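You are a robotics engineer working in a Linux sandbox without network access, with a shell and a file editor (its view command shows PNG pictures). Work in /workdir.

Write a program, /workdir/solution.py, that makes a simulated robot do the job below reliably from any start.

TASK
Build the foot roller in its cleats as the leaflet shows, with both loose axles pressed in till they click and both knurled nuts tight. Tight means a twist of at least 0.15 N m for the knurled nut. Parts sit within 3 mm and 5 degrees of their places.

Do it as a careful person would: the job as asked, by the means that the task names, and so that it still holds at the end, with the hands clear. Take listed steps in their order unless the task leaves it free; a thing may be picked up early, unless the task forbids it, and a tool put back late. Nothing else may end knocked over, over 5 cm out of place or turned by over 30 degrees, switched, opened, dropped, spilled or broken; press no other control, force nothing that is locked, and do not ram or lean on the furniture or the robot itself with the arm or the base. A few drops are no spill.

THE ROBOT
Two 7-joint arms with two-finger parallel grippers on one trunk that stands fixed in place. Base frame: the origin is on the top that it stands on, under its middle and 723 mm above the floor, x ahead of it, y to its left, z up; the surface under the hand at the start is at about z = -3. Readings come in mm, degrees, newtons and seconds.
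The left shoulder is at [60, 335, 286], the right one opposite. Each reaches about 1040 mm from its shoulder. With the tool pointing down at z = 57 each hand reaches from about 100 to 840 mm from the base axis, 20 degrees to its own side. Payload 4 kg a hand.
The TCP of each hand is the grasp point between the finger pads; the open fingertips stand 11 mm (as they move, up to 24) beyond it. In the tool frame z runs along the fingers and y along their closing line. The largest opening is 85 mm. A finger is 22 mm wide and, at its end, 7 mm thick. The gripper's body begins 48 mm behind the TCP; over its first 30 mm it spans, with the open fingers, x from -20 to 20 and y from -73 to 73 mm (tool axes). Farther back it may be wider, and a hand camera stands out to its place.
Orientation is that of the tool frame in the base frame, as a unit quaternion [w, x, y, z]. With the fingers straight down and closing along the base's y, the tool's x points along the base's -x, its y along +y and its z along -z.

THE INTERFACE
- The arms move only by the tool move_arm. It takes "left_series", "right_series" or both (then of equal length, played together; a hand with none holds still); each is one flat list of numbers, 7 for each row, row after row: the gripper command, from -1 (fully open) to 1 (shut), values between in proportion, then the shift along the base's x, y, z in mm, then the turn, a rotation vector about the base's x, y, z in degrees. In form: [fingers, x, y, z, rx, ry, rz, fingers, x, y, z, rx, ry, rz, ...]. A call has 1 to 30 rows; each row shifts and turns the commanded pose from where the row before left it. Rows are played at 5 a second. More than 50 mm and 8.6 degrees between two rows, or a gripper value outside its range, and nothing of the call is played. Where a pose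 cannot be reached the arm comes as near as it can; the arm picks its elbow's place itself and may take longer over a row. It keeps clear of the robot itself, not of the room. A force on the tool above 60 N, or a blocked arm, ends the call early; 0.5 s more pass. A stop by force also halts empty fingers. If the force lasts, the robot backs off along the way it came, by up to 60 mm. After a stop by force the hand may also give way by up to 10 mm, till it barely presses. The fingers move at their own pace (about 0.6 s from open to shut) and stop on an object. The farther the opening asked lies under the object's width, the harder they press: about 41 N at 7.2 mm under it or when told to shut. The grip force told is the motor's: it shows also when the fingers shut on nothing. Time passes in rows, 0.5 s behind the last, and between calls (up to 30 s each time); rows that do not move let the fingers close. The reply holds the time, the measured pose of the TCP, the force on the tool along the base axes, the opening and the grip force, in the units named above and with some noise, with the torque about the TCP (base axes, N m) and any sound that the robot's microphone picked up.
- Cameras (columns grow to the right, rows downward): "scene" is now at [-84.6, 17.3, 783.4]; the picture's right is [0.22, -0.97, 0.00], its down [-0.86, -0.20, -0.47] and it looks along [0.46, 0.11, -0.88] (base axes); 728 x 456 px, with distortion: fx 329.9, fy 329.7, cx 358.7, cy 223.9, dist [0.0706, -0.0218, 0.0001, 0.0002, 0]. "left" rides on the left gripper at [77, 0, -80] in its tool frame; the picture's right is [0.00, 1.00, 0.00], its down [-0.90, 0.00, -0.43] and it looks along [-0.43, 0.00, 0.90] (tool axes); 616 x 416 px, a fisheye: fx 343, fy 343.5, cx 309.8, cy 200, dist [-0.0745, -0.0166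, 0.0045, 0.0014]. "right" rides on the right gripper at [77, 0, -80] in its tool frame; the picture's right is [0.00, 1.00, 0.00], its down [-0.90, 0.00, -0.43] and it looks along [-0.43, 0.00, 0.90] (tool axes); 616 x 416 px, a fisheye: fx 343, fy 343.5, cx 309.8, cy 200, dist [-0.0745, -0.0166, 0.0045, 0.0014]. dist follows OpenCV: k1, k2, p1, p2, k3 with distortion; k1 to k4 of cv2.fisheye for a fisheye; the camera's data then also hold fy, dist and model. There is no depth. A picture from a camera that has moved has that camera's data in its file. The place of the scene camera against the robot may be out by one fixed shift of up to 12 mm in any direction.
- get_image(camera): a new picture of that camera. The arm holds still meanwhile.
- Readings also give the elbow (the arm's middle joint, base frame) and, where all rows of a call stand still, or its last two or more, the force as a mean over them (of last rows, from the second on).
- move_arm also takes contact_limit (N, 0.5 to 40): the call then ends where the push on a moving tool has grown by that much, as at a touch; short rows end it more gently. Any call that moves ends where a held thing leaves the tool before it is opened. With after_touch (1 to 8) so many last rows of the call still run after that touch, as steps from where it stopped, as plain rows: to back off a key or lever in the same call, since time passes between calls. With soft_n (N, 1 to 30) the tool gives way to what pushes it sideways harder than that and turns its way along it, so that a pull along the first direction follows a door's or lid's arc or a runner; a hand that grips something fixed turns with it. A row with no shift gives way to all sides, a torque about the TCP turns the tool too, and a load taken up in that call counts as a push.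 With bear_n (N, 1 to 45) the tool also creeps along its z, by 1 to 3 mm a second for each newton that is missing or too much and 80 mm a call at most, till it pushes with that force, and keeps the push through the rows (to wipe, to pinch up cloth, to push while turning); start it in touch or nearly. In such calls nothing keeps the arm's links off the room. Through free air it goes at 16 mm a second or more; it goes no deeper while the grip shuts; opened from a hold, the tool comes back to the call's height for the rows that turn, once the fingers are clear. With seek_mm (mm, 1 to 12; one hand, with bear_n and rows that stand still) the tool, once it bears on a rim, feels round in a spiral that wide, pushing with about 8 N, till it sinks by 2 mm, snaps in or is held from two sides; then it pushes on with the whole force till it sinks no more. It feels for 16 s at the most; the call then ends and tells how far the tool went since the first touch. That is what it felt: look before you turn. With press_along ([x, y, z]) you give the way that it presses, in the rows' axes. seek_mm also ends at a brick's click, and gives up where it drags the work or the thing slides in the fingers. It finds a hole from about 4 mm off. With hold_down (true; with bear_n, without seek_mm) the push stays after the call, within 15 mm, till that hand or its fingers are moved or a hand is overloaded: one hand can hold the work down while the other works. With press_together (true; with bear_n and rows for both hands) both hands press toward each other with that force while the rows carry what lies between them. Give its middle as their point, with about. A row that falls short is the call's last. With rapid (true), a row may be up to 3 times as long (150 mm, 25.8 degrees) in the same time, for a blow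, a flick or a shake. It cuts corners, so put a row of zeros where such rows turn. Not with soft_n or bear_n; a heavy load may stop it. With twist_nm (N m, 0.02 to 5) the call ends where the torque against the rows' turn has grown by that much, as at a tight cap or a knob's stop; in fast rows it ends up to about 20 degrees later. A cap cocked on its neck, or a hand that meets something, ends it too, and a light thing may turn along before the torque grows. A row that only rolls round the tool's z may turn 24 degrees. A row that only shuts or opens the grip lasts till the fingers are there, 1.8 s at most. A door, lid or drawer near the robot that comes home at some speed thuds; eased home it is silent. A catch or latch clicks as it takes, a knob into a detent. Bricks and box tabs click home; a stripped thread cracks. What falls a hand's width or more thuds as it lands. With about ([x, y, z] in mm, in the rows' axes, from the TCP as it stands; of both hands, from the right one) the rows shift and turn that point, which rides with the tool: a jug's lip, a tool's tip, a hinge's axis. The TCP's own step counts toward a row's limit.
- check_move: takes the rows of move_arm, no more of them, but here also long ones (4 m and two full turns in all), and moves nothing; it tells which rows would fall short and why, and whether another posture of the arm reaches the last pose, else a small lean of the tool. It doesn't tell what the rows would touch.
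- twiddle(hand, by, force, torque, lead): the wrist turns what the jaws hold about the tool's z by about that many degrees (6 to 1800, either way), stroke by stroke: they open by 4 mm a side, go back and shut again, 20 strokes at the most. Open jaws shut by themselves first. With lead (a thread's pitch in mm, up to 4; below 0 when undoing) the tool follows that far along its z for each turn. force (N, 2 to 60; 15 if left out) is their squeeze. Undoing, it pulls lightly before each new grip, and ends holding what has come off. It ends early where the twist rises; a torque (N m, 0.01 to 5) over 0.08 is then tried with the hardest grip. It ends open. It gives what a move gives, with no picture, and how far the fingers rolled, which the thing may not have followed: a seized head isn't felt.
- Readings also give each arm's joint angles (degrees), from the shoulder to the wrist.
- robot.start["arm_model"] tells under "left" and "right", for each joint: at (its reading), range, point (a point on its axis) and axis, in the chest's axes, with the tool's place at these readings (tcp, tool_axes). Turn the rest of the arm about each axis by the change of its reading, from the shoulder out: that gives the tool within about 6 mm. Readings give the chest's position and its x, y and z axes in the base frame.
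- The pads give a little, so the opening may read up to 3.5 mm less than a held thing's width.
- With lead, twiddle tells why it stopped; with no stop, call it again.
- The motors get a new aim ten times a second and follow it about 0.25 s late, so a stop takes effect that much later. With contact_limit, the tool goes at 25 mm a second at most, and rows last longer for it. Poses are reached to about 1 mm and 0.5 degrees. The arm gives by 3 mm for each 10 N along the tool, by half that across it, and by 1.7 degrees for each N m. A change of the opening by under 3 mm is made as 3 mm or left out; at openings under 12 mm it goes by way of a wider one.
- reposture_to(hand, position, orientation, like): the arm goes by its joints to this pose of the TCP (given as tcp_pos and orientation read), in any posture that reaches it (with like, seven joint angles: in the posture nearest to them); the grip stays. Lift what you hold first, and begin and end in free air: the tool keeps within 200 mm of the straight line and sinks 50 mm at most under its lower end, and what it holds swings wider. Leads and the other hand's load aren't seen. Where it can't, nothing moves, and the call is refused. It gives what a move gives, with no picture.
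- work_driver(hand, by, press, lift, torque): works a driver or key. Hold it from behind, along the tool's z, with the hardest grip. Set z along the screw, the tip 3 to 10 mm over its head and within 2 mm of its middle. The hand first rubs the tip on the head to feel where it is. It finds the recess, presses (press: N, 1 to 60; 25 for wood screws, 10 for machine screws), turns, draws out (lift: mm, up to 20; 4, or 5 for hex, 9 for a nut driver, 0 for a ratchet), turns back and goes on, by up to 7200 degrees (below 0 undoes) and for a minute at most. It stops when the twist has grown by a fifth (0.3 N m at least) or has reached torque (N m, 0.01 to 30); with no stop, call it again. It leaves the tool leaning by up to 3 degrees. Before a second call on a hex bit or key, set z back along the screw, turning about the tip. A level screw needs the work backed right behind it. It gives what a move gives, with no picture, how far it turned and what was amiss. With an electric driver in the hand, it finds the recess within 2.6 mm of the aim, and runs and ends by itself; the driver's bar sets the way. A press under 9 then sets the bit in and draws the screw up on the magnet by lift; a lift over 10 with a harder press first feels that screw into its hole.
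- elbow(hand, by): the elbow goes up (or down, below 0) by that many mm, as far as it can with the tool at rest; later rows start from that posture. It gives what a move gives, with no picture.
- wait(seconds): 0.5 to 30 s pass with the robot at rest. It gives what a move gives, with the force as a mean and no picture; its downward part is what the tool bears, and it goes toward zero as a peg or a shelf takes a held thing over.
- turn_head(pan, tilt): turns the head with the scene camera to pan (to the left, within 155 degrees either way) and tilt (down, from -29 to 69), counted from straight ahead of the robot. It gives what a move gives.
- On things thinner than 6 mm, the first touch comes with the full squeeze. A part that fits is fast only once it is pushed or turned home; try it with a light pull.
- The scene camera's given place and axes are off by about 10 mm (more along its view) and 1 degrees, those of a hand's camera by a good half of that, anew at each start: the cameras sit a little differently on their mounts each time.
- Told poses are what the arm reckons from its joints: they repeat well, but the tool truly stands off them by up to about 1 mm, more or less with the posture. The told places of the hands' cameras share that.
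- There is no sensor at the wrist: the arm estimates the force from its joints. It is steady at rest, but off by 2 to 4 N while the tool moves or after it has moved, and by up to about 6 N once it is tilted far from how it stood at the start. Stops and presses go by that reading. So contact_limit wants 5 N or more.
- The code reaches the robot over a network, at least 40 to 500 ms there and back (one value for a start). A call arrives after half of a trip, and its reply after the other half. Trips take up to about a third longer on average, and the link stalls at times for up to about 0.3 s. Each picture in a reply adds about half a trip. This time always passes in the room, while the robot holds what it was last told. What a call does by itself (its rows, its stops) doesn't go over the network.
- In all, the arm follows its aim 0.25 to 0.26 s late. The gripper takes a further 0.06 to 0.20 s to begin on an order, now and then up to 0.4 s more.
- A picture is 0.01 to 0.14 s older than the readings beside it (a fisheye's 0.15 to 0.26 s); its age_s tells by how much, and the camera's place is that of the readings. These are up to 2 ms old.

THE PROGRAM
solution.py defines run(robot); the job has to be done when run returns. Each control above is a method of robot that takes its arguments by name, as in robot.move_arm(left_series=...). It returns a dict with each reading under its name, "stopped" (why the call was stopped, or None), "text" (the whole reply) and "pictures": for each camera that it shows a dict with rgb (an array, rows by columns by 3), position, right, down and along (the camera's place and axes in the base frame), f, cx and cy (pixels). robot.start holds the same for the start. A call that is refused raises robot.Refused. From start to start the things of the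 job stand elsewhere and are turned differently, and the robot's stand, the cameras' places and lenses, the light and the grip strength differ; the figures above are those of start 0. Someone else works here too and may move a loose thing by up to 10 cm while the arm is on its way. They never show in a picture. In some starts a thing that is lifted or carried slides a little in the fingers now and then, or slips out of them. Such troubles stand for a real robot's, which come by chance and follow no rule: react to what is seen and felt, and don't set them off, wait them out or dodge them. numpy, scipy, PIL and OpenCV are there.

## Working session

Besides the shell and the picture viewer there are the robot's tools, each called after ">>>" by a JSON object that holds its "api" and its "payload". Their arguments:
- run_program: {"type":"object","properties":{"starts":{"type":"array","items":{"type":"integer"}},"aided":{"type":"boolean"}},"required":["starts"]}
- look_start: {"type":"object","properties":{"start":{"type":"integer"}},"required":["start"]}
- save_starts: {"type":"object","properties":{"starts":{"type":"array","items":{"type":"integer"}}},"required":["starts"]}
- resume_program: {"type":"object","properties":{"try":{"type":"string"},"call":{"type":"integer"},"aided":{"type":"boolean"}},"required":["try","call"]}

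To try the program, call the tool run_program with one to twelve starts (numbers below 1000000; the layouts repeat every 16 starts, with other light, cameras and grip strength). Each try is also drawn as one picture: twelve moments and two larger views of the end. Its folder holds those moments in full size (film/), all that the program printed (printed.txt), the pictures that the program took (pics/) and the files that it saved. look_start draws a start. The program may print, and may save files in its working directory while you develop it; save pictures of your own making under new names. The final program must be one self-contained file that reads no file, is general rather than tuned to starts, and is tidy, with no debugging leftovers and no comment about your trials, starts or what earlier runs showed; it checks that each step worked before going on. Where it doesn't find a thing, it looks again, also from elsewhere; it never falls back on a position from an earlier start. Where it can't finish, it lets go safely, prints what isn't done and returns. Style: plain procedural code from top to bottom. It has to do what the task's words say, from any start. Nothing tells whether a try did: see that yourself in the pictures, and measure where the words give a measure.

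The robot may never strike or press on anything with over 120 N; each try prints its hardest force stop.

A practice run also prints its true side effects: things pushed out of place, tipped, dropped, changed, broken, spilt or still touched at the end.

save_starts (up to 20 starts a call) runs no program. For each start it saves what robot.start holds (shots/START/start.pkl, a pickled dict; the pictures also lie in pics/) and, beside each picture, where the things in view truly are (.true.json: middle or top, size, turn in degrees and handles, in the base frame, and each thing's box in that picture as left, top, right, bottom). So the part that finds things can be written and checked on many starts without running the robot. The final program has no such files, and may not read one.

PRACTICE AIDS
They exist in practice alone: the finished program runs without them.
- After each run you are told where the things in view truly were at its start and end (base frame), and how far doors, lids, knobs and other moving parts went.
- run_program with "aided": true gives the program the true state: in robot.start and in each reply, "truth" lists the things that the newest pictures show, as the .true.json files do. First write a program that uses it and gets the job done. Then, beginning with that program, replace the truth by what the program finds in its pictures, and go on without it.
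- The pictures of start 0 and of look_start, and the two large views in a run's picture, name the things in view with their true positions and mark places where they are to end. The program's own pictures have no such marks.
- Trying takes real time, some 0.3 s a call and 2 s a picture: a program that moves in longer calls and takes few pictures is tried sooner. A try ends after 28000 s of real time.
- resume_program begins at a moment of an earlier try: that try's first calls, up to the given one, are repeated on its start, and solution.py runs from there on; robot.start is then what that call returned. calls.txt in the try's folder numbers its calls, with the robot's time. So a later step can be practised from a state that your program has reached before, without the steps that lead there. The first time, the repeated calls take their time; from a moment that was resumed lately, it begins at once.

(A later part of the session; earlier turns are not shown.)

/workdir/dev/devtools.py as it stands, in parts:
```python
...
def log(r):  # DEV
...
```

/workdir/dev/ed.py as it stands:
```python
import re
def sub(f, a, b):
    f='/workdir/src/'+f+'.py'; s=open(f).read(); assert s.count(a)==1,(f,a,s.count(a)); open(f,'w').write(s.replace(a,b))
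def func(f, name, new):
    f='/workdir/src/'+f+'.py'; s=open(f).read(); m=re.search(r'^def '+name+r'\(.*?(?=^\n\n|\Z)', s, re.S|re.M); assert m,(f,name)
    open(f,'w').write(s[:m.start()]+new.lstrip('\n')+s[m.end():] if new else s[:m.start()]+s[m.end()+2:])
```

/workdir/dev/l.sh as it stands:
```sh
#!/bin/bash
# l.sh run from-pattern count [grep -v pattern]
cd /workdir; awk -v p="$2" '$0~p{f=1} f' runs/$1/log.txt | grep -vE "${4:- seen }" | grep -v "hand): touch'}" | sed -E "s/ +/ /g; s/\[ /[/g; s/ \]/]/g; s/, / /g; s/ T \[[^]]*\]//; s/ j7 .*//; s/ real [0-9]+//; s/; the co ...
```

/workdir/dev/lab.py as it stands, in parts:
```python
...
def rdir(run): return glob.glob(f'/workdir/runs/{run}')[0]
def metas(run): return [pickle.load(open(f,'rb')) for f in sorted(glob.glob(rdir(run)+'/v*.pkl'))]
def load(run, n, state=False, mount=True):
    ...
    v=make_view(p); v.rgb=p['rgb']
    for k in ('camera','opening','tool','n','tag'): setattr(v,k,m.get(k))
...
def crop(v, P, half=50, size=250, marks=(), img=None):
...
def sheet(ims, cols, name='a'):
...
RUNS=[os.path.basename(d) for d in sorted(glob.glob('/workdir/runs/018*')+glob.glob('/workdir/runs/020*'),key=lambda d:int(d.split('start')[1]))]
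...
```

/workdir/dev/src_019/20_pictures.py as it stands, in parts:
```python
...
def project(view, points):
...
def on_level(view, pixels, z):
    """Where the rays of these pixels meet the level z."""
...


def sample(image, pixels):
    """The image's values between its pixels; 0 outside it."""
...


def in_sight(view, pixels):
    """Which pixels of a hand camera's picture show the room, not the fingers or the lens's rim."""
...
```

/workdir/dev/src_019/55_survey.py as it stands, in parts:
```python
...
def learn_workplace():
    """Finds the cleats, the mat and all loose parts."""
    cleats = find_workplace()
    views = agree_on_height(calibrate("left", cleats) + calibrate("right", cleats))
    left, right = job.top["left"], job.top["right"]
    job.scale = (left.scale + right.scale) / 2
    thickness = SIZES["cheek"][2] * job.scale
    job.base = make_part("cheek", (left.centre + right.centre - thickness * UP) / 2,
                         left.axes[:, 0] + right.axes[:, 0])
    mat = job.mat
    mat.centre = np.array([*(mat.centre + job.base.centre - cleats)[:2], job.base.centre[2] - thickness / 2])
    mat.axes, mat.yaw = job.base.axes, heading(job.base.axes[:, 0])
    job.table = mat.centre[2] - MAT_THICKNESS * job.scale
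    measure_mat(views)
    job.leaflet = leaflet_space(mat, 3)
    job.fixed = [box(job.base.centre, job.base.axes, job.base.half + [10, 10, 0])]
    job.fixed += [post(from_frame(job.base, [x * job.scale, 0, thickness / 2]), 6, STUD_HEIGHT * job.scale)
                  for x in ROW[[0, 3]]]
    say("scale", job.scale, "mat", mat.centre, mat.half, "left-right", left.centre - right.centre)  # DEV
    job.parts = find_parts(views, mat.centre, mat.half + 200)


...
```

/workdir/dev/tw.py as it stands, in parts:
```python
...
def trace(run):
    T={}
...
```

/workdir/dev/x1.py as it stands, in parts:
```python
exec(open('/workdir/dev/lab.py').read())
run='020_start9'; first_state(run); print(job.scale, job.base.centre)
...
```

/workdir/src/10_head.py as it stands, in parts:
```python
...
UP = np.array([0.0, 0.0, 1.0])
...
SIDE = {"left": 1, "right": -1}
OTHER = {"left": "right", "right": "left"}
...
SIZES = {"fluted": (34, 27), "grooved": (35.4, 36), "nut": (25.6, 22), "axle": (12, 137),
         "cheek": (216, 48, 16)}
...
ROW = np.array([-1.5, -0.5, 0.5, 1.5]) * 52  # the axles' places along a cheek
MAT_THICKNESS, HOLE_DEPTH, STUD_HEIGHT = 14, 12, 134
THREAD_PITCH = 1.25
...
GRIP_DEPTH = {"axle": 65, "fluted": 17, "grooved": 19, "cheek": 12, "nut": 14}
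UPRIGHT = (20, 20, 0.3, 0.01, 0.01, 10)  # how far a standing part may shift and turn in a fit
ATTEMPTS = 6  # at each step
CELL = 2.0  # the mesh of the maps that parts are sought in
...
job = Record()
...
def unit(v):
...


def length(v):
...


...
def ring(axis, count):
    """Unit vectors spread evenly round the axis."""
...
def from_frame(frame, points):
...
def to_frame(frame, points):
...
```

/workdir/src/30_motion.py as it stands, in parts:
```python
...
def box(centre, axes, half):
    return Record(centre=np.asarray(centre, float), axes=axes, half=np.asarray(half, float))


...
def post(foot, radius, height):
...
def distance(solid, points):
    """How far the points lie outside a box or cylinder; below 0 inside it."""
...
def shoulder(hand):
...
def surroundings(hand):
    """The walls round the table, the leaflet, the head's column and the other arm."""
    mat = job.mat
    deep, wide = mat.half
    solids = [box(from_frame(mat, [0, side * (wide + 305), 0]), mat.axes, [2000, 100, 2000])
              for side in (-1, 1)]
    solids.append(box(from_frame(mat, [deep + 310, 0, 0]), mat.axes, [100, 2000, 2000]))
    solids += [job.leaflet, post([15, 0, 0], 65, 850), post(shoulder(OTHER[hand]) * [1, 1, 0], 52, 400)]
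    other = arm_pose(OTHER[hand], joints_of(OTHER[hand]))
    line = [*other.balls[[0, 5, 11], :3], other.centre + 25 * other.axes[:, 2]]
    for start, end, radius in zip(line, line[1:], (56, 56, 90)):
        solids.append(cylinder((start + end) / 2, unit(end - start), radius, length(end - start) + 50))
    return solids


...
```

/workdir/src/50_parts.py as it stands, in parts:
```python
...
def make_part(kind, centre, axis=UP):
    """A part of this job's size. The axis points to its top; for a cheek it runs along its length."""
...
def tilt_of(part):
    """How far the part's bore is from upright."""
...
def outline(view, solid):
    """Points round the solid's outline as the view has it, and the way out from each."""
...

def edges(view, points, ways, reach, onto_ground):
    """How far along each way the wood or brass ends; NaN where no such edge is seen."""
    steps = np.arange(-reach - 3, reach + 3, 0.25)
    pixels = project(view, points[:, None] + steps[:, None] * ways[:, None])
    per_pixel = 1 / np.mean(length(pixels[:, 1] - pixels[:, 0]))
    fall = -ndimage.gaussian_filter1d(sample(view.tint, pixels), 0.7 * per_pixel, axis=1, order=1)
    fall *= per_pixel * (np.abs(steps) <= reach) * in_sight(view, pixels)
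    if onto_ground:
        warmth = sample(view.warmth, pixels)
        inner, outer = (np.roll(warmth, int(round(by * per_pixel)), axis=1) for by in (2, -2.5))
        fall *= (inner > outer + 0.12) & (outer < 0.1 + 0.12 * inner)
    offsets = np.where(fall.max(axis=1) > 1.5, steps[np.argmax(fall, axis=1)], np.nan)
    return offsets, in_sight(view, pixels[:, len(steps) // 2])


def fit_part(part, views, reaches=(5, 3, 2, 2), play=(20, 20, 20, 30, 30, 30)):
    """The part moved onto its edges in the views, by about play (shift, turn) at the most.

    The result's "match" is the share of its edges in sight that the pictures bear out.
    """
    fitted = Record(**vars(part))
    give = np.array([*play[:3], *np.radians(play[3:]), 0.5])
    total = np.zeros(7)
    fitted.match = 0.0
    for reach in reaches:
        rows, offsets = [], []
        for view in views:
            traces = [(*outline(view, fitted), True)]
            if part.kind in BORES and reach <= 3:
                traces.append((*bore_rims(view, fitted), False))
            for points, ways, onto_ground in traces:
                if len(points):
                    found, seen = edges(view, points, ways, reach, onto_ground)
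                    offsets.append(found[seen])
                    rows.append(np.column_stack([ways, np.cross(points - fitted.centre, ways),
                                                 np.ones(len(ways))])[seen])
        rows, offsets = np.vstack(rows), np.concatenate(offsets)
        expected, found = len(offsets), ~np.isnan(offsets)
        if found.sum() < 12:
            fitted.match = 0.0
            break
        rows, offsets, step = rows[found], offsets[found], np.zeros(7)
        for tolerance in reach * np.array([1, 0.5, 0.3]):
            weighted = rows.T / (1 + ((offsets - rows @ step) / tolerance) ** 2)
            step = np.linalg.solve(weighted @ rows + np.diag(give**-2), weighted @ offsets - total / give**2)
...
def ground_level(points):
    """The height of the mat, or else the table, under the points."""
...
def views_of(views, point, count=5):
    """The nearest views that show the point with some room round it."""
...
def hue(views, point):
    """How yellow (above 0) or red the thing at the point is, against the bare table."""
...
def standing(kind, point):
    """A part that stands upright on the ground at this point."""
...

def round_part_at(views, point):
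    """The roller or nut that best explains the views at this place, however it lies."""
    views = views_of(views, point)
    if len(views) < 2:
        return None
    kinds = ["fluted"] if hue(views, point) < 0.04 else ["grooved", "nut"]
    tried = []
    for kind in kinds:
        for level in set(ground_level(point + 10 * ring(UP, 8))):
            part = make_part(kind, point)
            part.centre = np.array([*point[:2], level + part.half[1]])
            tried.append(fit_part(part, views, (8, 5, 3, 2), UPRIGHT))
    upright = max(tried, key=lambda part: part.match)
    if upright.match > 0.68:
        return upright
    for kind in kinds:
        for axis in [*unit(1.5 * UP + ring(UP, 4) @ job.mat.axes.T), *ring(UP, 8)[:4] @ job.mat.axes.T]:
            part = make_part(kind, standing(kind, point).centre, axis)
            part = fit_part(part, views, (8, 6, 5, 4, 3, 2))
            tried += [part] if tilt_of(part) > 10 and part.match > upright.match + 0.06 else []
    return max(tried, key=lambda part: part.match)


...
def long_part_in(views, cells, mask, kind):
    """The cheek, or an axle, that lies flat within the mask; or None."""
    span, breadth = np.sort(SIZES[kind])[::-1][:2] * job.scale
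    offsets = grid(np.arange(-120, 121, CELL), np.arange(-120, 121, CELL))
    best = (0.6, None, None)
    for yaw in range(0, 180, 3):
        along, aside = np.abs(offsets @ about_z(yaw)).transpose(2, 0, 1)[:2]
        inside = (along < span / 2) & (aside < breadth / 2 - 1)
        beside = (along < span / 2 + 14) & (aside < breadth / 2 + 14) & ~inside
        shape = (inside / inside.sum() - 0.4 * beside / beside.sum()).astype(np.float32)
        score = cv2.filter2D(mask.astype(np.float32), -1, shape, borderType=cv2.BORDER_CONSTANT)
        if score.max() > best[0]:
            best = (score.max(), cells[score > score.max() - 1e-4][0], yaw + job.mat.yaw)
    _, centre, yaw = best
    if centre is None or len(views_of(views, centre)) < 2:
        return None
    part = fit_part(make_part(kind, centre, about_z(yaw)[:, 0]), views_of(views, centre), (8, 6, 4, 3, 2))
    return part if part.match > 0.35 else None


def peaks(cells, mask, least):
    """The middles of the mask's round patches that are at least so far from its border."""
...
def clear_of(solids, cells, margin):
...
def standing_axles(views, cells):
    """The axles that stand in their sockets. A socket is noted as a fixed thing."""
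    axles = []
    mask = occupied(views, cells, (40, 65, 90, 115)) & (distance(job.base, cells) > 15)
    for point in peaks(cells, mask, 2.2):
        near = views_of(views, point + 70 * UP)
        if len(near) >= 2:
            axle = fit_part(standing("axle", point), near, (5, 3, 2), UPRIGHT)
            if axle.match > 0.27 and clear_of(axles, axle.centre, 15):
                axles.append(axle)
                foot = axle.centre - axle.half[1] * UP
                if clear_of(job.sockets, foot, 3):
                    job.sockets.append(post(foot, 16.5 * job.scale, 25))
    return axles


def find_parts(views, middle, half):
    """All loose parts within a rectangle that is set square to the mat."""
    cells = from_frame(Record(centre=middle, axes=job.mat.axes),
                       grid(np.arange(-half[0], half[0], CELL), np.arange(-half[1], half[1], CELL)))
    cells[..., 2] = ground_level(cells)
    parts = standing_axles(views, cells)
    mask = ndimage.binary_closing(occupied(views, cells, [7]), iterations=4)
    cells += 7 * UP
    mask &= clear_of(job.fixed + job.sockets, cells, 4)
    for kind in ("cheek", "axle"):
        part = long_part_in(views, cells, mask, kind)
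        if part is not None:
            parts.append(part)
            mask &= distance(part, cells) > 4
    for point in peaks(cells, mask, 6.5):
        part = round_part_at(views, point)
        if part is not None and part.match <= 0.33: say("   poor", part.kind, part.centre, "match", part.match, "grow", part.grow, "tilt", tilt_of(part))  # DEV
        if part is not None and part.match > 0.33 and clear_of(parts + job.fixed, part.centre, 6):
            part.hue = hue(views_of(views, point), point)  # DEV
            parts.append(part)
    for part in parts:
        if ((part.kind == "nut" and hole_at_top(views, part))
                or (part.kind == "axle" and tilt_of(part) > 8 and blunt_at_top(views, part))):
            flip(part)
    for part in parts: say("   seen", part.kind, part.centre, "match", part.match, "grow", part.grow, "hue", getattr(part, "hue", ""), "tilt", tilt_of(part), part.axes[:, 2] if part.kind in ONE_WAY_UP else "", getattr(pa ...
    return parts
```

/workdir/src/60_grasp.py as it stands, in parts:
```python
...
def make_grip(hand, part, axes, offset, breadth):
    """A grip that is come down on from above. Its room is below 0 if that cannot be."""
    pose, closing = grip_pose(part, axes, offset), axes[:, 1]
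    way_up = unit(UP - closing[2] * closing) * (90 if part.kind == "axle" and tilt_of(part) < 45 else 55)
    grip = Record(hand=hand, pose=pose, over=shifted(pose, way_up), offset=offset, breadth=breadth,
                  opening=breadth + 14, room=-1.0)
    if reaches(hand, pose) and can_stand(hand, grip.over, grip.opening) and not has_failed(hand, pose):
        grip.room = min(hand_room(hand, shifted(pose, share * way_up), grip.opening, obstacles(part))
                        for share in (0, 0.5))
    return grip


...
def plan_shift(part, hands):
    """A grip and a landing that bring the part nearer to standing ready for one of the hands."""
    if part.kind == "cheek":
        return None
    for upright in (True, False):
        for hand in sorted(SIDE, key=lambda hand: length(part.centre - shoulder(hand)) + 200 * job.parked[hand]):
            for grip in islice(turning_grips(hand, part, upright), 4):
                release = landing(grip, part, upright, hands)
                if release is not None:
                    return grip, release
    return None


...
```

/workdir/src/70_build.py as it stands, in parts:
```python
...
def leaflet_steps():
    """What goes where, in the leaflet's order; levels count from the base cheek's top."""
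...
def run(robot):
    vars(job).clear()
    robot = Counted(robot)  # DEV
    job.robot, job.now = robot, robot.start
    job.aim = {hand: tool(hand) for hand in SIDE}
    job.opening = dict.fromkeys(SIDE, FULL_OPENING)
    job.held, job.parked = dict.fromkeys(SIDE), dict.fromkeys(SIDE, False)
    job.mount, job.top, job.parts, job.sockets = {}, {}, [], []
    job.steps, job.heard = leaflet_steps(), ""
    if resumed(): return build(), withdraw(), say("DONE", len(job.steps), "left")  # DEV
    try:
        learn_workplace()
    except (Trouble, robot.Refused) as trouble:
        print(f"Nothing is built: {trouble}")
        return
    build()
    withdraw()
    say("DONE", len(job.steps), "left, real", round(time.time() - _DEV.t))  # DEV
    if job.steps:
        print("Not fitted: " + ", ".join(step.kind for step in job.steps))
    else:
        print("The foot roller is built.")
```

View /workdir/v/a.png

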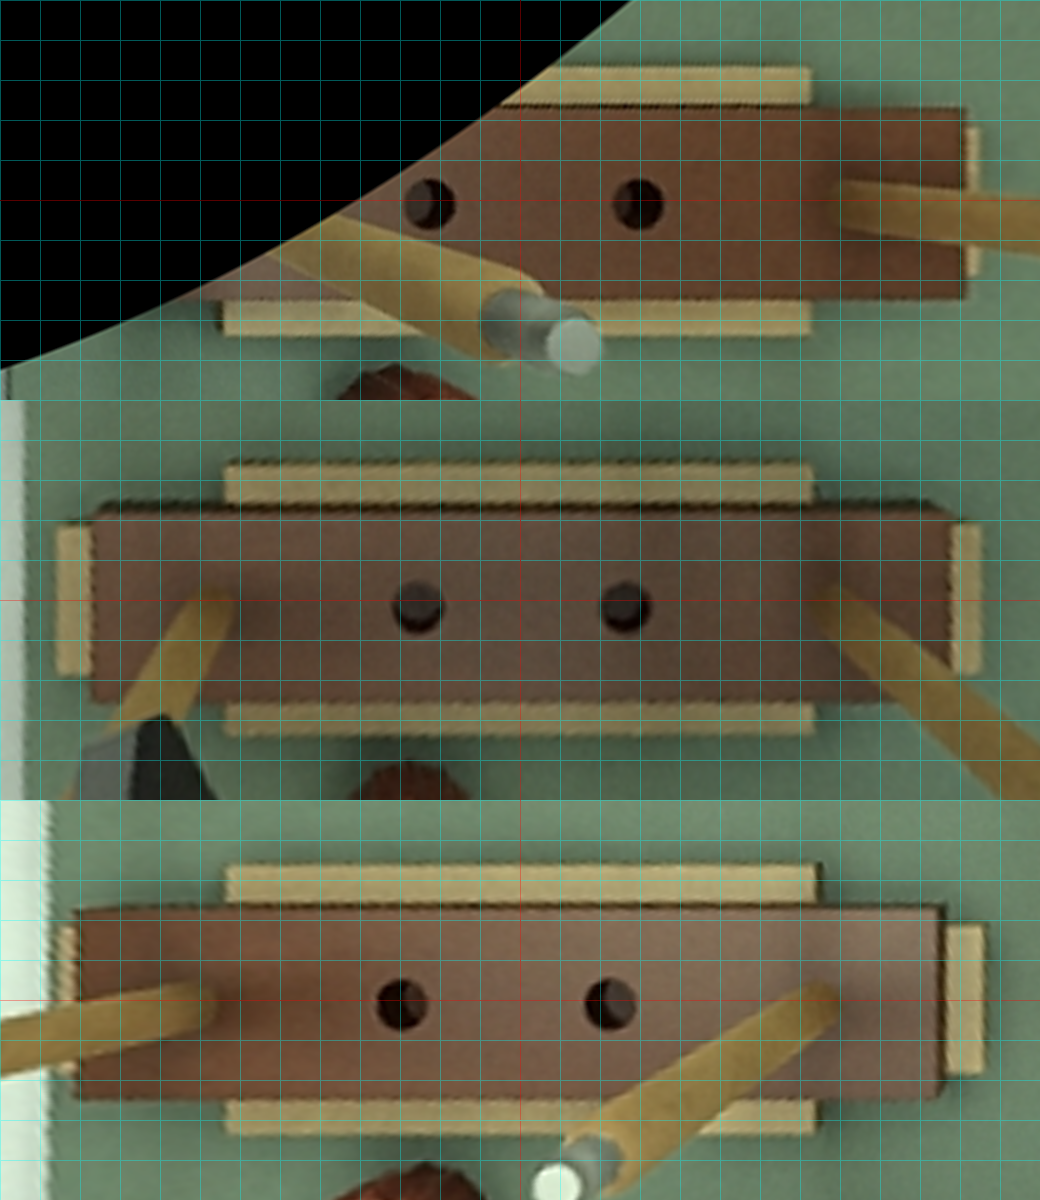

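```bash
cd /workdir && rm -rf dev/src_020 && cp -r src dev/src_020 && cat > /tmp/e.py <<'E'
exec(open('/workdir/dev/ed.py').read())
sub('10_head','''MAT_THICKNESS, HOLE_DEPTH''','''CLEATS = np.array([(152, 68, 20), (238, 40, 20)])  # boxes round the two pairs, half sunk in the mat
MAT_THICKNESS, HOLE_DEPTH''')
sub('30_motion','''    return Record(centre=np.asarray(centre, float), axes=axes, half=np.asarray(half, float))''',
'''    return Record(centre=np.asarray(centre, float), axes=axes, half=np.asarray(half, float), kind=None)''')
sub('30_motion','''    solids += [job.leaflet, post([15, 0, 0], 65, 850), post(shoulder(OTHER[hand]) * [1, 1, 0], 52, 400)]''',
'''    solids += [job.leaflet, post([15, 0, 0], 70, 300), post([-110, 0, 0], 110, 850),
               post(shoulder(OTHER[hand]) * [1, 1, 0], 52, 400)]''')
sub('30_motion',"the head's column","the head's stand")
sub('55_survey','''    job.fixed = [box(job.base.centre, job.base.axes, job.base.half + [10, 10, 0])]
''','''    job.fixed = [box(job.base.centre - thickness / 2 * UP, mat.axes, size / 2) for size in CLEATS * job.scale]
    job.fixed.append(job.base)
''')
sub('50_parts','''def edges(view''','''def mark_work(view):
    """Marks where the view shows the work in its cleats: no outline can be told against that."""
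    view.work = np.zeros(view.red.shape, np.float32)
    for solid in job.fixed:
        points, out = outline(view, solid)
        cv2.fillPoly(view.work, [project(view, points + 2 * out).round().astype(np.int32)], 1)
    return view


def in_the_open(view, points):
    """Which points are in sight, neither in line with the work nor down behind the mat's edge."""
    pixels, level = project(view, points), job.mat.centre[2]
    behind = (points[..., 2] < level - 4) & (ground_level(on_level(view, pixels, level)) > job.table)
    return in_sight(view, pixels) & (sample(view.work, pixels) < 0.5) & ~behind


def edges(view''')
sub('50_parts','''    offsets = np.where(fall.max(axis=1) > 1.5, steps[np.argmax(fall, axis=1)], np.nan)
    return offsets, in_sight(view, pixels[:, len(steps) // 2])
''','''    return np.where(fall.max(axis=1) > 1.5, steps[np.argmax(fall, axis=1)], np.nan)
''')
sub('50_parts','''                if len(points):
                    found, seen = edges(view, points, ways, reach, onto_ground)
                    offsets.append(found[seen])
                    rows.append(np.column_stack([ways, np.cross(points - fitted.centre, ways),
                                                 np.ones(len(ways))])[seen])
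''','''                if len(points):
                    seen = in_the_open(view, points)
                    offsets.append(edges(view, points, ways, reach, onto_ground)[seen])
                    rows.append(np.column_stack([ways, np.cross(points - fitted.centre, ways),
                                                 np.ones(len(ways))])[seen])
''')
sub('50_parts','''def round_part_at(views, point):''','''def red_limit(hues):
    """The hue that parts the red, fluted rollers from the pale parts: each are about half of all."""
    middle = np.sort(hues)[len(hues) // 4:len(hues) - len(hues) // 4]
    widest = np.argmax(np.diff(middle))
    return middle[widest:widest + 2].mean()


def round_part_at(views, point):''')
sub('50_parts','hue(views, point) < 0.04','hue(views, point) < job.red_limit')
sub('50_parts','''    for point in peaks(cells, mask, 6.5):
''','''    points = peaks(cells, mask, 6.5)
    if len(points) > 11 and len(job.steps) == len(leaflet_steps()):
        job.red_limit = red_limit([hue(views_of(views, point), point) for point in points])
        say("   hues", np.sort([hue(views_of(views, point), point) for point in points]), job.red_limit)  # DEV
    for point in points:
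''')
sub('50_parts','''    cells[..., 2] = ground_level(cells)
''','''    cells[..., 2] = ground_level(cells)
    views = [mark_work(view) for view in views]
''')
sub('70_build','''    job.steps, job.heard = leaflet_steps(), ""
''','''    job.steps, job.heard, job.red_limit = leaflet_steps(), "", 0.04
''')
E
python3 /tmp/e.py
cat >> dev/lab.py <<'E'
def upgrade():
    for s in job.fixed+job.sockets+[job.leaflet]:
        if not hasattr(s,'kind'): s.kind=None
    if job.fixed[2].kind!='cheek':
        job.fixed[:1]=[box(job.base.centre-job.base.half[2]*UP,job.mat.axes,size/2) for size in CLEATS*job.scale]+[job.base]
    for p in job.parts+job.fixed:
        if not hasattr(p,'match'): p.match=1
    if not hasattr(job,'red_limit'): job.red_limit=0.04
_fs=first_state
def first_state(run,k=0): _fs(run,k); upgrade()
def surveys(run):
    "yields (tag, views, truth) with job set"
    M=metas(run); first_state(run); tags=[]
    for m in M:
        if m['tag'].startswith('survey') and m['tag'] not in tags: tags.append(m['tag'])
    bad=[int(x) for x in re.findall(r' v(\d+)\] TROUBLE (?:the nut does not take|the fluted does not go)',open(rdir(run)+'/log.txt').read())]
    for t in tags:
        last=[m for m in M if m['tag']==t][-1]
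        if bad and last['n']>bad[0]: return
        if t!='survey': vars(job).update(last['job']); upgrade()
        T={}
        for m in M:
            if m['tag']==t:
                for x in m['truth'] or []: T[tuple(np.round(np.array(x['centre'])/4))]=x
        yield t,(lambda t=t:[load(run,m['n']) for m in M if m['tag']==t]),list(T.values())
import re
E
cat > dev/t_seen.py <<'E'
# offline regression of find_parts on recorded surveys
exec(open('/workdir/dev/lab.py').read())
LOG=[]
def say(*a): LOG.append(a)
for run in (sys.argv[2:] or RUNS)[int(sys.argv[1]) if sys.argv[1]!='a' else 0::1 if sys.argv[1]=='a' else 2]:
    for k,(tag,V,T) in enumerate(surveys(run)):
        if k>6 and run!='020_start13': break
        LOG.clear(); t0=time.time(); P=find_parts(V(),job.mat.centre,job.mat.half+200); out=[]
        for a in LOG:
            if 'hues' in a[0]: h=a[1]; out.append(f'split {np.sum(h<a[2])}/{np.sum(h>a[2])} gap {h[h>a[2]].min()-h[h<a[2]].max():.2f}')
        for kind in SIZES:
            n=sum(p.kind==kind for p in P); m=sum(s.kind==kind for s in job.steps)
            if n!=m: out.append(f'COUNT {kind} {n}/{m}')
        for t in T:
            kk=[w for w in t['name'].split() if w in SIZES]; b=to_frame(job.base,t['centre'])
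            if not kk or (abs(b[1])<5 and abs(b[0])<90) or not P: continue
            kk=kk[0]; p=min(P,key=lambda p:length(p.centre-t['centre'])); e=length(p.centre-t['centre']); p.checked=e<25
            if e>3 or p.kind!=kk or abs(tilt_of(p)-min(t['tilt'],180-t['tilt']))>8: out.append(f"{kk}@{b.round()} tilt {t['tilt']}: "+(f'{p.kind} e={e:.0f} m={p.match:.2f} tilt={tilt_of(p):.0f}' if e<25 else 'missed'))
        for p in P:
            if (p.match<0.5 and p.kind!='axle') or 8<tilt_of(p)<80: out.append(f'({p.kind}@{to_frame(job.base,p.centre).round()} m={p.match:.2f} t={tilt_of(p):.0f})')
        if out: print(run[4:],tag,'; '.join(out).replace('. ',' ').replace('  ',' '),flush=True)
E
export OMP_NUM_THREADS=1 OPENBLAS_NUM_THREADS=1; (timeout 570 python3 dev/t_seen.py 0 > /tmp/s0 2>&1 & timeout 570 python3 dev/t_seen.py 1 > /tmp/s1 2>&1; wait); cat /tmp/s0 /tmp/s1 | cut -c1-260
```

```text
start1 survey split 8/8 gap 0.18; (fluted@[ 38 359  5.] m=0.49 t=0); (fluted@[169 281  5.] m=0.40 t=0); (fluted@[ 45 221  5.] m=0.39 t=0); (fluted@[158 202  5.] m=0.46 t=0); (nut@[-48 394 -7.] m=0.73 t=43)
start1 survey241 (fluted@[ 6 304  6.] m=0.47 t=0); (nut@[-49 393 -11.] m=0.68 t=28)
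start1 survey506 (nut@[186 62  3.] m=0.54 t=24)
start3 survey split 8/9 gap 0.22; (fluted@[ 17 275  5.] m=0.44 t=0); (fluted@[157 194  5.] m=0.48 t=0); (fluted@[ 65 354  5.] m=0.46 t=0); (nut@[180 265 -10.] m=0.45 t=0)
start5 survey split 8/8 gap 0.20; (fluted@[-127 381  -8.] m=0.47 t=0); (fluted@[ 87 337  5.] m=0.45 t=0)
start5 survey173 (fluted@[-127 381  -8.] m=0.46 t=0); (fluted@[ 87 337  5.] m=0.48 t=0); (fluted@[44 50 5.] m=0.49 t=0)
start5 survey271 grooved@[-152 -156  -3.] tilt 0: grooved e=6 m=0.72 tilt=14; (grooved@[-157 -157  -7.] m=0.72 t=14)
start7 survey split 8/8 gap 0.22; (fluted@[150 234  5.] m=0.44 t=0); (fluted@[155 174  5.] m=0.50 t=0); (fluted@[ 48 164  5.] m=0.48 t=0); (nut@[151 361 -4.] m=0.75 t=14)
start7 survey133 (cheek@[ -1 101 -0.] m=0.47 t=2); (fluted@[150 234  5.] m=0.48 t=0); (fluted@[ 90 338  5.] m=0.49 t=0); (fluted@[155 302  5.] m=0.49 t=0); (nut@[150 361 -2.] m=0.61 t=28)
start9 survey split 8/8 gap 0.31; (nut@[ 212 -372 -14.] m=0.66 t=21)
start11 survey split 10/8 gap 0.15; (fluted@[ 72 174  6.] m=0.49 t=0); (fluted@[ 84 243  5.] m=0.50 t=0); (fluted@[201 288 -3.] m=0.56 t=24)
start11 survey280 (fluted@[ 76 202  5.] m=0.50 t=0); (fluted@[201 287 -1.] m=0.57 t=30); (nut@[ 174 -409  0.] m=0.62 t=26)
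start11 survey416 (fluted@[202 287 -2.] m=0.53 t=25); (nut@[ 174 -409  0.] m=0.67 t=25)
start11 survey544 (fluted@[201 287 -1.] m=0.56 t=30)
start11 survey672 (fluted@[201 287 -1.] m=0.60 t=30)
start11 survey799 (fluted@[201 287 -1.] m=0.53 t=30); (nut@[ 174 -408  0.] m=0.66 t=25)
start11 survey927 (fluted@[201 287 -1.] m=0.51 t=30)
start13 survey split 8/8 gap 0.20; (fluted@[-29 385 -1.] m=0.67 t=31); (fluted@[202 266 -1.] m=0.60 t=24); (nut@[-128 383 -10.] m=0.88 t=29)
start13 survey275 (nut@[-126 384  -7.] m=0.72 t=41)
start13 survey455 (nut@[-126 384  -6.] m=0.66 t=40)
start13 survey564 COUNT grooved 1/0; COUNT nut 1/2; (grooved@[ 92 -31  8.] m=0.54 t=76)
start13 survey615 COUNT grooved 1/0; COUNT nut 1/2
start13 survey743 (nut@[ 97 -39  8.] m=0.59 t=15)
start13 survey783 (nut@[ 97 -39  6.] m=0.63 t=78)
start13 survey822 COUNT grooved 1/0; COUNT nut 0/1; (grooved@[ 92 -35 15.] m=0.71 t=24)
start15 survey split 8/8 gap 0.18; fluted@[197 287 -7.] tilt 0: fluted e=4 m=0.53 tilt=15; (fluted@[197 290 -10.] m=0.53 t=15); (fluted@[197 347 -2.] m=0.62 t=24); (nut@[ 140 -419  0.] m=0.58 t=15)
start15 survey181 fluted@[169 439 -7.] tilt 0: fluted e=3 m=0.56 tilt=11; (fluted@[198 347 -2.] m=0.65 t=26); (fluted@[169 442 -9.] m=0.56 t=11); (nut@[ 140 -418  1.] m=0.64 t=11)
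start2 survey split 8/8 gap 0.17; (fluted@[-56 -76  6.] m=0.49 t=0); (fluted@[ 40 -92  6.] m=0.50 t=0)
start4 survey split 8/8 gap 0.22; (grooved@[ 38 -470  1.] m=0.75 t=24)
start6 survey split 9/8 gap 0.20; COUNT fluted 9/8; (fluted@[-141 -78 -15.] m=0.46 t=70)
start8 survey split 8/8 gap 0.16; (fluted@[-52 249  5.] m=0.47 t=0); (fluted@[198 288 -8.] m=0.49 t=0); (nut@[ 19 196  3.] m=0.47 t=0)
start8 survey136 (nut@[ 198 -354 -13.] m=0.68 t=14)
start10 survey split 8/8 gap 0.19; fluted@[182 315  6.] tilt 0: fluted e=3 m=0.58 tilt=11; (fluted@[146 208  6.] m=0.48 t=0); (fluted@[181 316  4.] m=0.58 t=11); (fluted@[-143  31  0.] m=0.71 t=30)
start12 survey split 8/8 gap 0.29; grooved@[-142 -144  -4.] tilt 0: grooved e=8 m=0.70 tilt=21; (grooved@[-148 -144  -9.] m=0.70 t=21); (fluted@[ 77 -85  5.] m=0.46 t=0); (fluted@[158 278  5.] m=0.44 t=0); (fluted@[ 87 345  5.] m=0.49 t=0); (fluted@[-108 -55  
start12 survey127 grooved@[-142 -144  -4.] tilt 0: grooved e=8 m=0.67 tilt=21; (grooved@[-148 -144  -9.] m=0.67 t=21); (fluted@[ 90 -133  5.] m=0.46 t=0); (fluted@[158 278  5.] m=0.45 t=0); (fluted@[ 87 345  5.] m=0.49 t=0); (fluted@[-108 -55  5.] m=0.47 t=0)
start14 survey split 8/9 gap 0.12; grooved@[-126 -113  9.] tilt 0: grooved e=14 m=0.63 tilt=0; (fluted@[ 14 315  6.] m=0.44 t=0); (fluted@[147 263  6.] m=0.49 t=0); (fluted@[ 96 182  6.] m=0.48 t=0); (fluted@[150 371  6.] m=0.46 t=0); (fluted@[ 28 375  6.] m=0
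start14 survey146 COUNT nut 1/2; fluted@[151 371  5.] tilt 0: fluted e=3 m=0.62 tilt=11; (fluted@[ 14 315  6.] m=0.46 t=0); (fluted@[150 373  3.] m=0.62 t=11); (fluted@[ 28 375  6.] m=0.47 t=0); (fluted@[-115 393  -0.] m=0.59 t=29)
start14 survey514 (nut@[ 125 -165  5.] m=0.43 t=18)
start14 survey698 (nut@[-14 287  6.] m=0.45 t=13)
start16 survey split 8/9 gap 0.14; fluted@[148 348  5.] tilt 0: fluted e=6 m=0.60 tilt=17; (fluted@[148 352  1.] m=0.60 t=17); (fluted@[ 20 175  5.] m=0.48 t=0); (grooved@[ 88 -479  2.] m=0.76 t=28); (fluted@[-123 378  -1.] m=0.71 t=35)
```

```bash
cd /workdir && cat > dev/case.py <<'E'
# case.py run:tag:x,y ... : crops of the part nearest to that place in the base cheek's frame
exec(open('/workdir/dev/lab.py').read())
def say(*a): pass
ims=[]
for a in sys.argv[1:]:
    run,tag,xy=a.split(':'); run=[r for r in RUNS if r.endswith('start'+run)][0] if run.isdigit() else run
    for t,V,T in surveys(run):
        if t=='survey' or t==tag: V=V(); P=find_parts(V,job.mat.centre,job.mat.half+200)
        if t==tag: break
    c=from_frame(job.base,[*map(float,xy.split(',')),0]); p=min(P,key=lambda p:length(p.centre-c),default=None)
    if p is not None: print(a,p.kind,to_frame(job.base,p.centre),'in mat',np.abs(to_frame(job.mat,p.centre))[:2]-job.mat.half,round(p.match,2),round(tilt_of(p)),[(t['name'],to_frame(job.base,t['centre']).round(),t['tilt']) for t in T if length(t['centre']-c)<30])
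    W=views_of(V,c); ims+=[crop(v,c,42,210,[(outline(v,p)[0],(0,255,255))] if p is not None else []) for v in W]+[np.zeros((210,210,3),np.uint8)]*(5-len(W))
sheet(ims,5)
E
python3 dev/case.py 12:survey:-142,-144 16:survey:148,348 6:survey:-141,-78 13:survey743:97,-39 14:survey514:125,-165
```

```text
12:survey:-142,-144 grooved [-148.08 -143.9    -8.73] in mat [  27.27 -305.2 ] 0.7 21 [('grooved roller', array([-142., -144.,   -4.]), 0)]
16:survey:148,348 fluted [147.52 352.45   1.01] in mat [-34.29 -11.1 ] 0.6 17 [('fluted roller', array([148., 348.,   5.]), 0)]
6:survey:-141,-78 fluted [-140.62  -78.37  -14.58] in mat [  21.33 -365.48] 0.46 70 []
13:survey743:97,-39 nut [ 97.05 -39.15   7.65] in mat [ -87.52 -408.09] 0.59 15 []
14:survey514:125,-165 nut [ 124.68 -165.25    5.09] in mat [ -63.73 -309.93] 0.43 18 []
```

View /workdir/v/a.png

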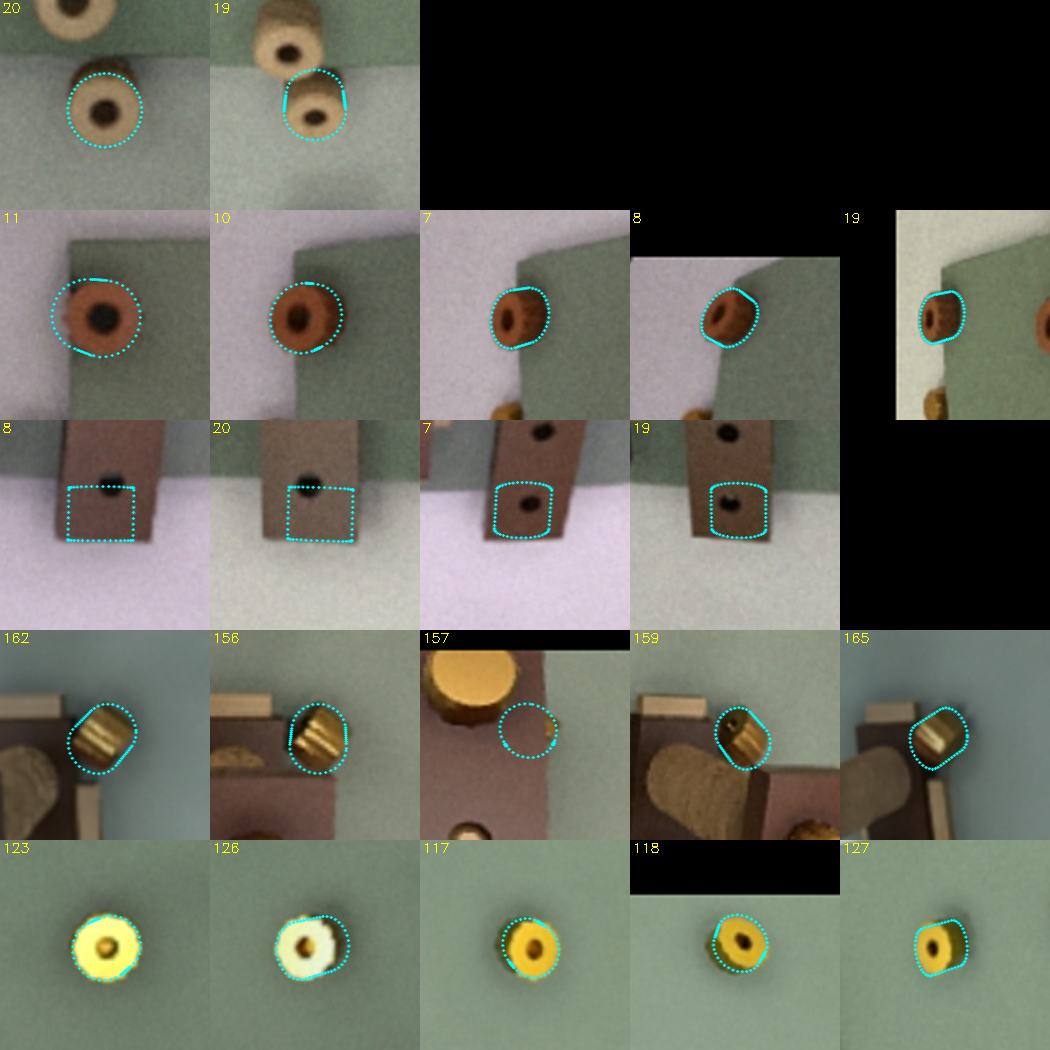

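```bash
cd /workdir && cat > /tmp/e.py <<'E'
exec(open('/workdir/dev/ed.py').read())
func('50_parts','standing','''
def resting(kind, point, axis=UP, level=None):
    """A round part that rests with its axis so on this level, or else on the ground at the point."""
    part = make_part(kind, point, axis)
    slant = np.radians(tilt_of(part))
    height = part.half @ [np.sin(slant), np.cos(slant)]
    part.centre = np.array([*point[:2], height + (ground_level(point) if level is None else level)])
    return part


def ways_to_rest(kind, point):
    """A part at this point standing on end, lying on its side, and tipped off any step beside it."""
    spokes = ring(UP, 12) @ job.mat.axes.T
    ways = []
    for level in set(ground_level(point + 10 * spokes)):
        axes = [UP, *spokes[:6]]
        raised = ~clear_of([mat_solid()] + job.fixed, [*point[:2], level + 5] + 30 * spokes, 0)
        if raised.any():
            off = -unit(spokes[raised].sum(axis=0))
            axes += [UP + np.tan(np.radians(tilt)) * off for tilt in (26, 36, 46, -56)]
        ways += [resting(kind, point, axis, level) for axis in axes]
    return ways
''')
func('50_parts','round_part_at','''
def round_part_at(views, point):
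    """The roller or nut that best explains the views at this place, however it lies; or None."""
    views = views_of(views, point)
    if len(views) < 2:
        return None
    kinds = {"fluted"} if hue(views, point) < job.red_limit else {"grooved", "nut"}
    kinds &= {step.kind for step in job.steps}
    tried = [fit_part(part, views, (8, 5, 3, 2)) for kind in kinds for part in ways_to_rest(kind, point)]
    return max(tried, key=lambda part: part.match + 0.04 * (tilt_of(part) < 8), default=None)
''')
sub('50_parts','''def fit_part(part, views, reaches=(5, 3, 2, 2), play=(20, 20, 20, 30, 30, 30)):''','''def fit_part(part, views, reaches, play=(20, 20, 0.15, 0.01, 0.01, 20)):''')
sub('50_parts','''views_of(views, centre), (8, 6, 4, 3, 2))''','''views_of(views, centre), (8, 6, 4, 3, 2),
                    (20, 20, 20, 30, 30, 30))''')
sub('50_parts','''fit_part(standing("axle", point), near, (5, 3, 2), UPRIGHT)''','''fit_part(resting("axle", point), near, (5, 3, 2))''')
sub('50_parts','''mask &= distance(part, cells) > 4''','''mask &= distance(part, cells * [1, 1, 0] + part.centre * UP) > 4''')
sub('10_head','''UPRIGHT = (20, 20, 0.3, 0.01, 0.01, 10)  # how far a standing part may shift and turn in a fit
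''','')
func('30_motion','obstacles','''
def mat_solid():
    return box(job.mat.centre - 50 * UP, job.mat.axes, [*job.mat.half, 50])


def obstacles(but=None):
    """The table, the mat and all that stands on them."""
    solids = [box([400, 0, job.table - 100], np.eye(3), [3000, 3000, 100]), mat_solid(), job.leaflet]
    solids += [post(shoulder(hand) * [1, 1, 0], 50, 340) for hand in SIDE]
    return solids + job.fixed + job.sockets + [part for part in job.parts if part is not but]
''')
E
python3 /tmp/e.py
sed -i "s/if (p.match<0.5 and p.kind!='axle') or 8<tilt_of(p)<80/if (p.match<0.4 and p.kind!='axle') or (8<tilt_of(p)<80 and not getattr(p,'checked',0)) or (p.kind=='nut' and (tilt_of(p)>8 or p.axes[2,2]<0))/; s/t={tilt_of(p):.0f})/t={angle_between(p.axes[:,2],UP):.0f} y={heading(p.axes[:,2]):.0f})/; s/if 'hues' in a\[0\]/if 0/; s/k>6 and/k>3 and/" dev/t_seen.py
export OMP_NUM_THREADS=1 OPENBLAS_NUM_THREADS=1; time (timeout 570 python3 dev/t_seen.py 0 > /tmp/s0 2>&1 & timeout 570 python3 dev/t_seen.py 1 > /tmp/s1 2>&1; wait); cat /tmp/s0 /tmp/s1 | cut -c1-260
```

```text
start1 survey (fluted@[169 281  5.] m=0.39 t=0 y=113); (nut@[-47 393 -5.] m=0.67 t=46 y=92)
start1 survey241 (nut@[-48 393 -5.] m=0.61 t=46 y=92)
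start1 survey506 (nut@[186 64  5.] m=0.52 t=90 y=92)
start3 survey (nut@[179 260  4.] m=0.47 t=90 y=-68)
start13 survey (nut@[-125 383  -5.] m=0.68 t=36 y=93)
start13 survey275 (nut@[-125 383  -5.] m=0.68 t=36 y=97)
start13 survey455 (nut@[-125 383  -5.] m=0.68 t=36 y=98); (nut@[ 98 -39  5.] m=0.54 t=90 y=-124)
start13 survey519 (nut@[ 97 -39  5.] m=0.66 t=90 y=-131)
start13 survey564 (nut@[ 98 -40  5.] m=0.46 t=90 y=-130)
start13 survey615 (nut@[ 98 -39  5.] m=0.58 t=90 y=-126)
start13 survey743 (nut@[ 97 -39  5.] m=0.58 t=90 y=-125)
start13 survey783 (nut@[ 97 -39  5.] m=0.61 t=90 y=-130)
start13 survey822 (nut@[ 98 -40  5.] m=0.49 t=90 y=-129)
start13 survey861 (nut@[ 97 -39  5.] m=0.60 t=90 y=-126)
start13 survey901 (nut@[ 97 -39  5.] m=0.58 t=90 y=-130)
start10 survey (nut@[138 393 -9.] m=0.55 t=90 y=82)
start10 survey238 (nut@[138 393 -9.] m=0.54 t=90 y=83)
start10 survey347 (nut@[138 393 -9.] m=0.53 t=90 y=76)
start14 survey grooved@[-126 -113  9.] tilt 0: grooved e=14 m=0.73 tilt=0; (nut@[ 82 399 -9.] m=0.53 t=90 y=-90); (nut@[ 214 -303  -9.] m=0.53 t=90 y=-176)
start14 survey146 (nut@[ 82 399 -9.] m=0.49 t=90 y=83); (nut@[ 214 -303  -9.] m=0.49 t=90 y=-175)
start14 survey312 (nut@[ 82 399 -9.] m=0.53 t=90 y=82); (nut@[ 214 -303  -9.] m=0.48 t=90 y=-175)
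start14 survey514 (nut@[ 125 -164  3.] m=0.36 t=180 y=38)
start16 survey grooved@[ 89 -480  2.] tilt 27: grooved e=1 m=0.64 tilt=36; (nut@[ 212 -426  -9.] m=0.54 t=90 y=169)
start16 survey533 (nut@[ 97 -179  5.] m=0.47 t=90 y=60)
real	3m6.849s
user	5m18.720s
sys	0m5.086s
```

```bash
cd /workdir && cat > dev/t_hover.py <<'E'
import glob,re,sys,numpy as np
from collections import defaultdict
np.set_printoptions(precision=2,suppress=True,linewidth=200)
H=defaultdict(list)
for f in sum((glob.glob(f'runs/{a}*/log.txt') for a in sys.argv[1:]),[]):
    for l in open(f).read().split('does not take')[0].split('fluted does not go')[0].split('\n'):
        m=re.search(r'v(\d+)\].*hover \w+ (\w+) .* moved \[(.*?)\] match (\S+) grow (\S+)',l)
        if m:
            d=np.linalg.norm(np.array(m[3].split(),float)); H[m[2]].append((float(m[4]),d,float(m[5])))
            if float(m[4])<0.38 or d>3: print(f[5:-8],m[1],m[2],m[4],round(d,1),m[5],end=' | ')
print()
for k,v in H.items(): v=np.array(v); print(k,len(v),np.percentile(v[:,0],[2,10,50,90]),np.percentile(v[:,1],[50,90,98]),np.percentile(v[:,2],[2,50,98]))
E
python3 dev/t_hover.py 018 020; dev/l.sh 020_start11 "STEP 9" 24 | cut -c1-140
```

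```text
018_start3 87 nut 0.78 7.2 -0.1 | 020_start11 80 fluted 0.77 4.3 -0.12 | 020_start11 84 fluted 0.0 5.9 -1.21 | 020_start11 135 fluted 0.73 3.2 -0.39 | 020_start11 211 fluted 0.71 4.1 -0.44 | 020_start15 43 fluted 0.0 0.0 -0.47 | 020_start15 69 fluted 0.76 4.8 0.18 | 020_start5 94 grooved 0.0 0.0 -0.14 | 020_start7 34 fluted 0.0 0.0 -0.23 | 020_start7 64 fluted 0.72 5.8 0.17 | 020_start7 104 nut 0.47 3.3 -0.47 | 020_start7 106 nut 0.9 4.1 -0.17 | 020_start16 53 fluted 0.41 3.7 0.17 | 020_start16 55 fluted 0.72 5.7 0.08 | 020_start13 126 nut 0.0 0.0 -0.42 | 020_start14 37 fluted 0.0 0.0 -0.18 | 020_start14 141 nut 0.82 6.3 0.35 | 020_start14 155 nut 0.52 3.8 -0.25 | 020_start14 157 nut 0.8 5.4 -0.59 | 020_start14 159 nut 0.96 7.4 0.07 | 
axle 32 [0.53 0.54 0.55 0.57] [0.4  0.76 0.91] [-0.08 -0.01  0.02]
fluted 203 [0.41 0.62 0.73 0.8 ] [0.7  1.41 4.33] [-0.42  0.11  0.28]
grooved 118 [0.64 0.75 0.9  0.94] [0.72 1.32 2.12] [-0.48  0.1   0.17]
cheek 14 [0.98 0.98 1.   1.  ] [0.58 0.83 1.18] [-0.07  0.01  0.07]
nut 55 [0.42 0.52 0.82 0.96] [1.35 3.58 7.08] [-0.58  0.02  0.89]
```

```bash
cd /workdir && grep -nE "STEP|TROUBLE|shift" runs/020_start11/log.txt | sed -E 's/ +/ /g' | cut -c1-120 | head -40
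```

```text
27:[159 c93 v26] STEP 0 axle 26.0 -12 real 175
34:[197 c108 v29] STEP 1 axle -26.0 -12 real 252
41:[230 c126 v32] STEP 2 fluted 26.0 0.0 real 320
45:[267 c144 v35] STEP 3 fluted -26.0 0.0 real 375
46:[267 c144 v35] shift fluted tilt 0.0 to [380.17 198.29 33.59] 15.0
53:[332 c177 v40] STEP 4 fluted 26.0 27.0 real 486
57:[369 c195 v43] STEP 5 fluted -26.0 27.0 real 537
58:[369 c195 v43] shift fluted tilt 0.0 to [307.59 546.14 32.6 ] -45.0
61:[403 c209 v45] shift fluted tilt 89.96 to [300.68 520.94 30.97] -0.04
64:[435 c222 v47] shift fluted tilt 89.96 to [300.68 520.94 31.55] 0
67:[460 c234 v49] shift fluted tilt 89.96 to [300.68 520.94 33.05] 0
70:[479 c246 v51] shift fluted tilt 90.0 to [300.68 520.94 31.55] 0
73:[499 c258 v53] shift fluted tilt 89.99 to [300.68 520.94 31.55] 0
76:[519 c270 v55] shift fluted tilt 89.99 to [300.68 520.94 31.55] 0
80:[534 c280 v57] TROUBLE the part has slipped out of the fingers
95:[590 c319 v69] shift fluted tilt 0.0 to [378.67 198.89 32.04] -0.0
101:[672 c355 v74] STEP 6 fluted 26.0 54.0 real 999
106:[708 c373 v77] STEP 7 fluted -26.0 54.0 real 1055
107:[708 c373 v77] shift fluted tilt 0.0 to [269.77 566.37 32.6 ] 45.0
111:[750 c388 v79] shift fluted tilt 89.87 to [271. 516.55 31.55] 0
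115:[778 c401 v81] shift fluted tilt 89.76 to [271. 516.55 31.55] 0
119:[796 c413 v83] shift fluted tilt 89.76 to [271. 516.55 31.55] 0
121:[800 c416 v84] TROUBLE the fluted is not where it was
134:[858 c455 v96] shift fluted tilt 88.97 to [275.29 487. 32.47] -1.03
137:[894 c471 v98] shift fluted tilt 89.67 to [275.4 486.87 33.05] 0
140:[918 c483 v100] shift fluted tilt 89.63 to [275.4 486.87 33.05] 0
143:[936 c495 v102] shift fluted tilt 89.62 to [275.4 486.87 33.05] 0
146:[954 c507 v104] shift fluted tilt 89.62 to [275.4 486.87 33.05] 0
149:[972 c519 v106] shift fluted tilt 89.61 to [275.4 486.87 33.05] 0
152:[990 c531 v108] shift fluted tilt 89.47 to [275.4 486.87 33.05] 0
156:[1009 c544 v110] TROUBLE no fluted is to be had
169:[1062 c583 v122] shift fluted tilt 89.45 to [275.4 486.87 31.55] 0
172:[1099 c599 v124] shift fluted tilt 89.38 to [275.4 486.87 31.55] 0
175:[1118 c611 v126] shift fluted tilt 89.38 to [275.4 486.87 31.55] 0
178:[1136 c623 v128] shift fluted tilt 89.27 to [275.4 486.87 31.55] 0
181:[1154 c635 v130] shift fluted tilt 89.38 to [275.4 486.87 31.55] 0
185:[1174 c648 v132] shift fluted tilt 89.39 to [275.4 486.87 31.55] 0
189:[1192 c660 v134] shift fluted tilt 89.46 to [275.4 486.87 31.55] 0
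193:[1211 c672 v136] TROUBLE no fluted is to be had
206:[1269 c711 v148] shift fluted tilt 89.88 to [275.4 486.87 31.55] 0
```

```bash
cd /workdir && cat > dev/x1.py <<'E'
exec(open('/workdir/dev/tw.py').read().split("if __name__")[0])
D=[]
for run in RUNS:
    if not os.path.exists(f'runs/{run}/trace.txt'): continue
    T=trace(run); first_state(run)
    for l in open(f'runs/{run}/log.txt'):
        if ' held [' in l:
            c=int(re.search(r' c(\d+)',l)[1])+1
            if c+6 not in T or c not in T: continue
            for k in range(c+1,c+7):
                b=to_frame(job.base,T[k].p)
                if 'left the tool' in T[k].stop: print(run,c,'slip',[(T[j].name[:4],round(T[j].t-T[c].t,1)) for j in range(c+1,k+1)],b.round()); break
                if abs(b[1])<5 and abs(b[0])<100: D.append(T[k].t-T[c].t); break
print(len(D),np.percentile(D,[0,5,25,50,75]))
E
python3 dev/x1.py; grep -m3 get_image runs/020_start9/trace.txt
```

```text
5 None real 8 get_image {'camera': 'left'} right None None None None None None
8 None real 14 get_image {'camera': 'left'} right None None None None None None
12 None real 23 get_image {'camera': 'left'} right None None None None None NoneTraceback (most recent call last):
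  File "/workdir/dev/x1.py", line 14, in <module>
    print(len(D),np.percentile(D,[0,5,25,50,75]))
                 ~~~~~~~~~~~~~^^^^^^^^^^^^^^^^^^
    return _quantile_unchecked(
        a, q, axis, out, overwrite_input, method, keepdims, weights)
    return _ureduce(a,
                    func=_quantile_ureduce_func,
    ...<5 lines>...
                    overwrite_input=overwrite_input,
                    method=method)
    r = func(a, **kwargs)
    result = _quantile(arr,
                       quantiles=q,
    ...<2 lines>...
                       out=out,
                       weights=wgt)
    slices_having_nans = np.isnan(arr[-1, ...])
                                  ~~~^^^^^^^^^
IndexError: index -1 is out of bounds for axis 0 with size 0
```

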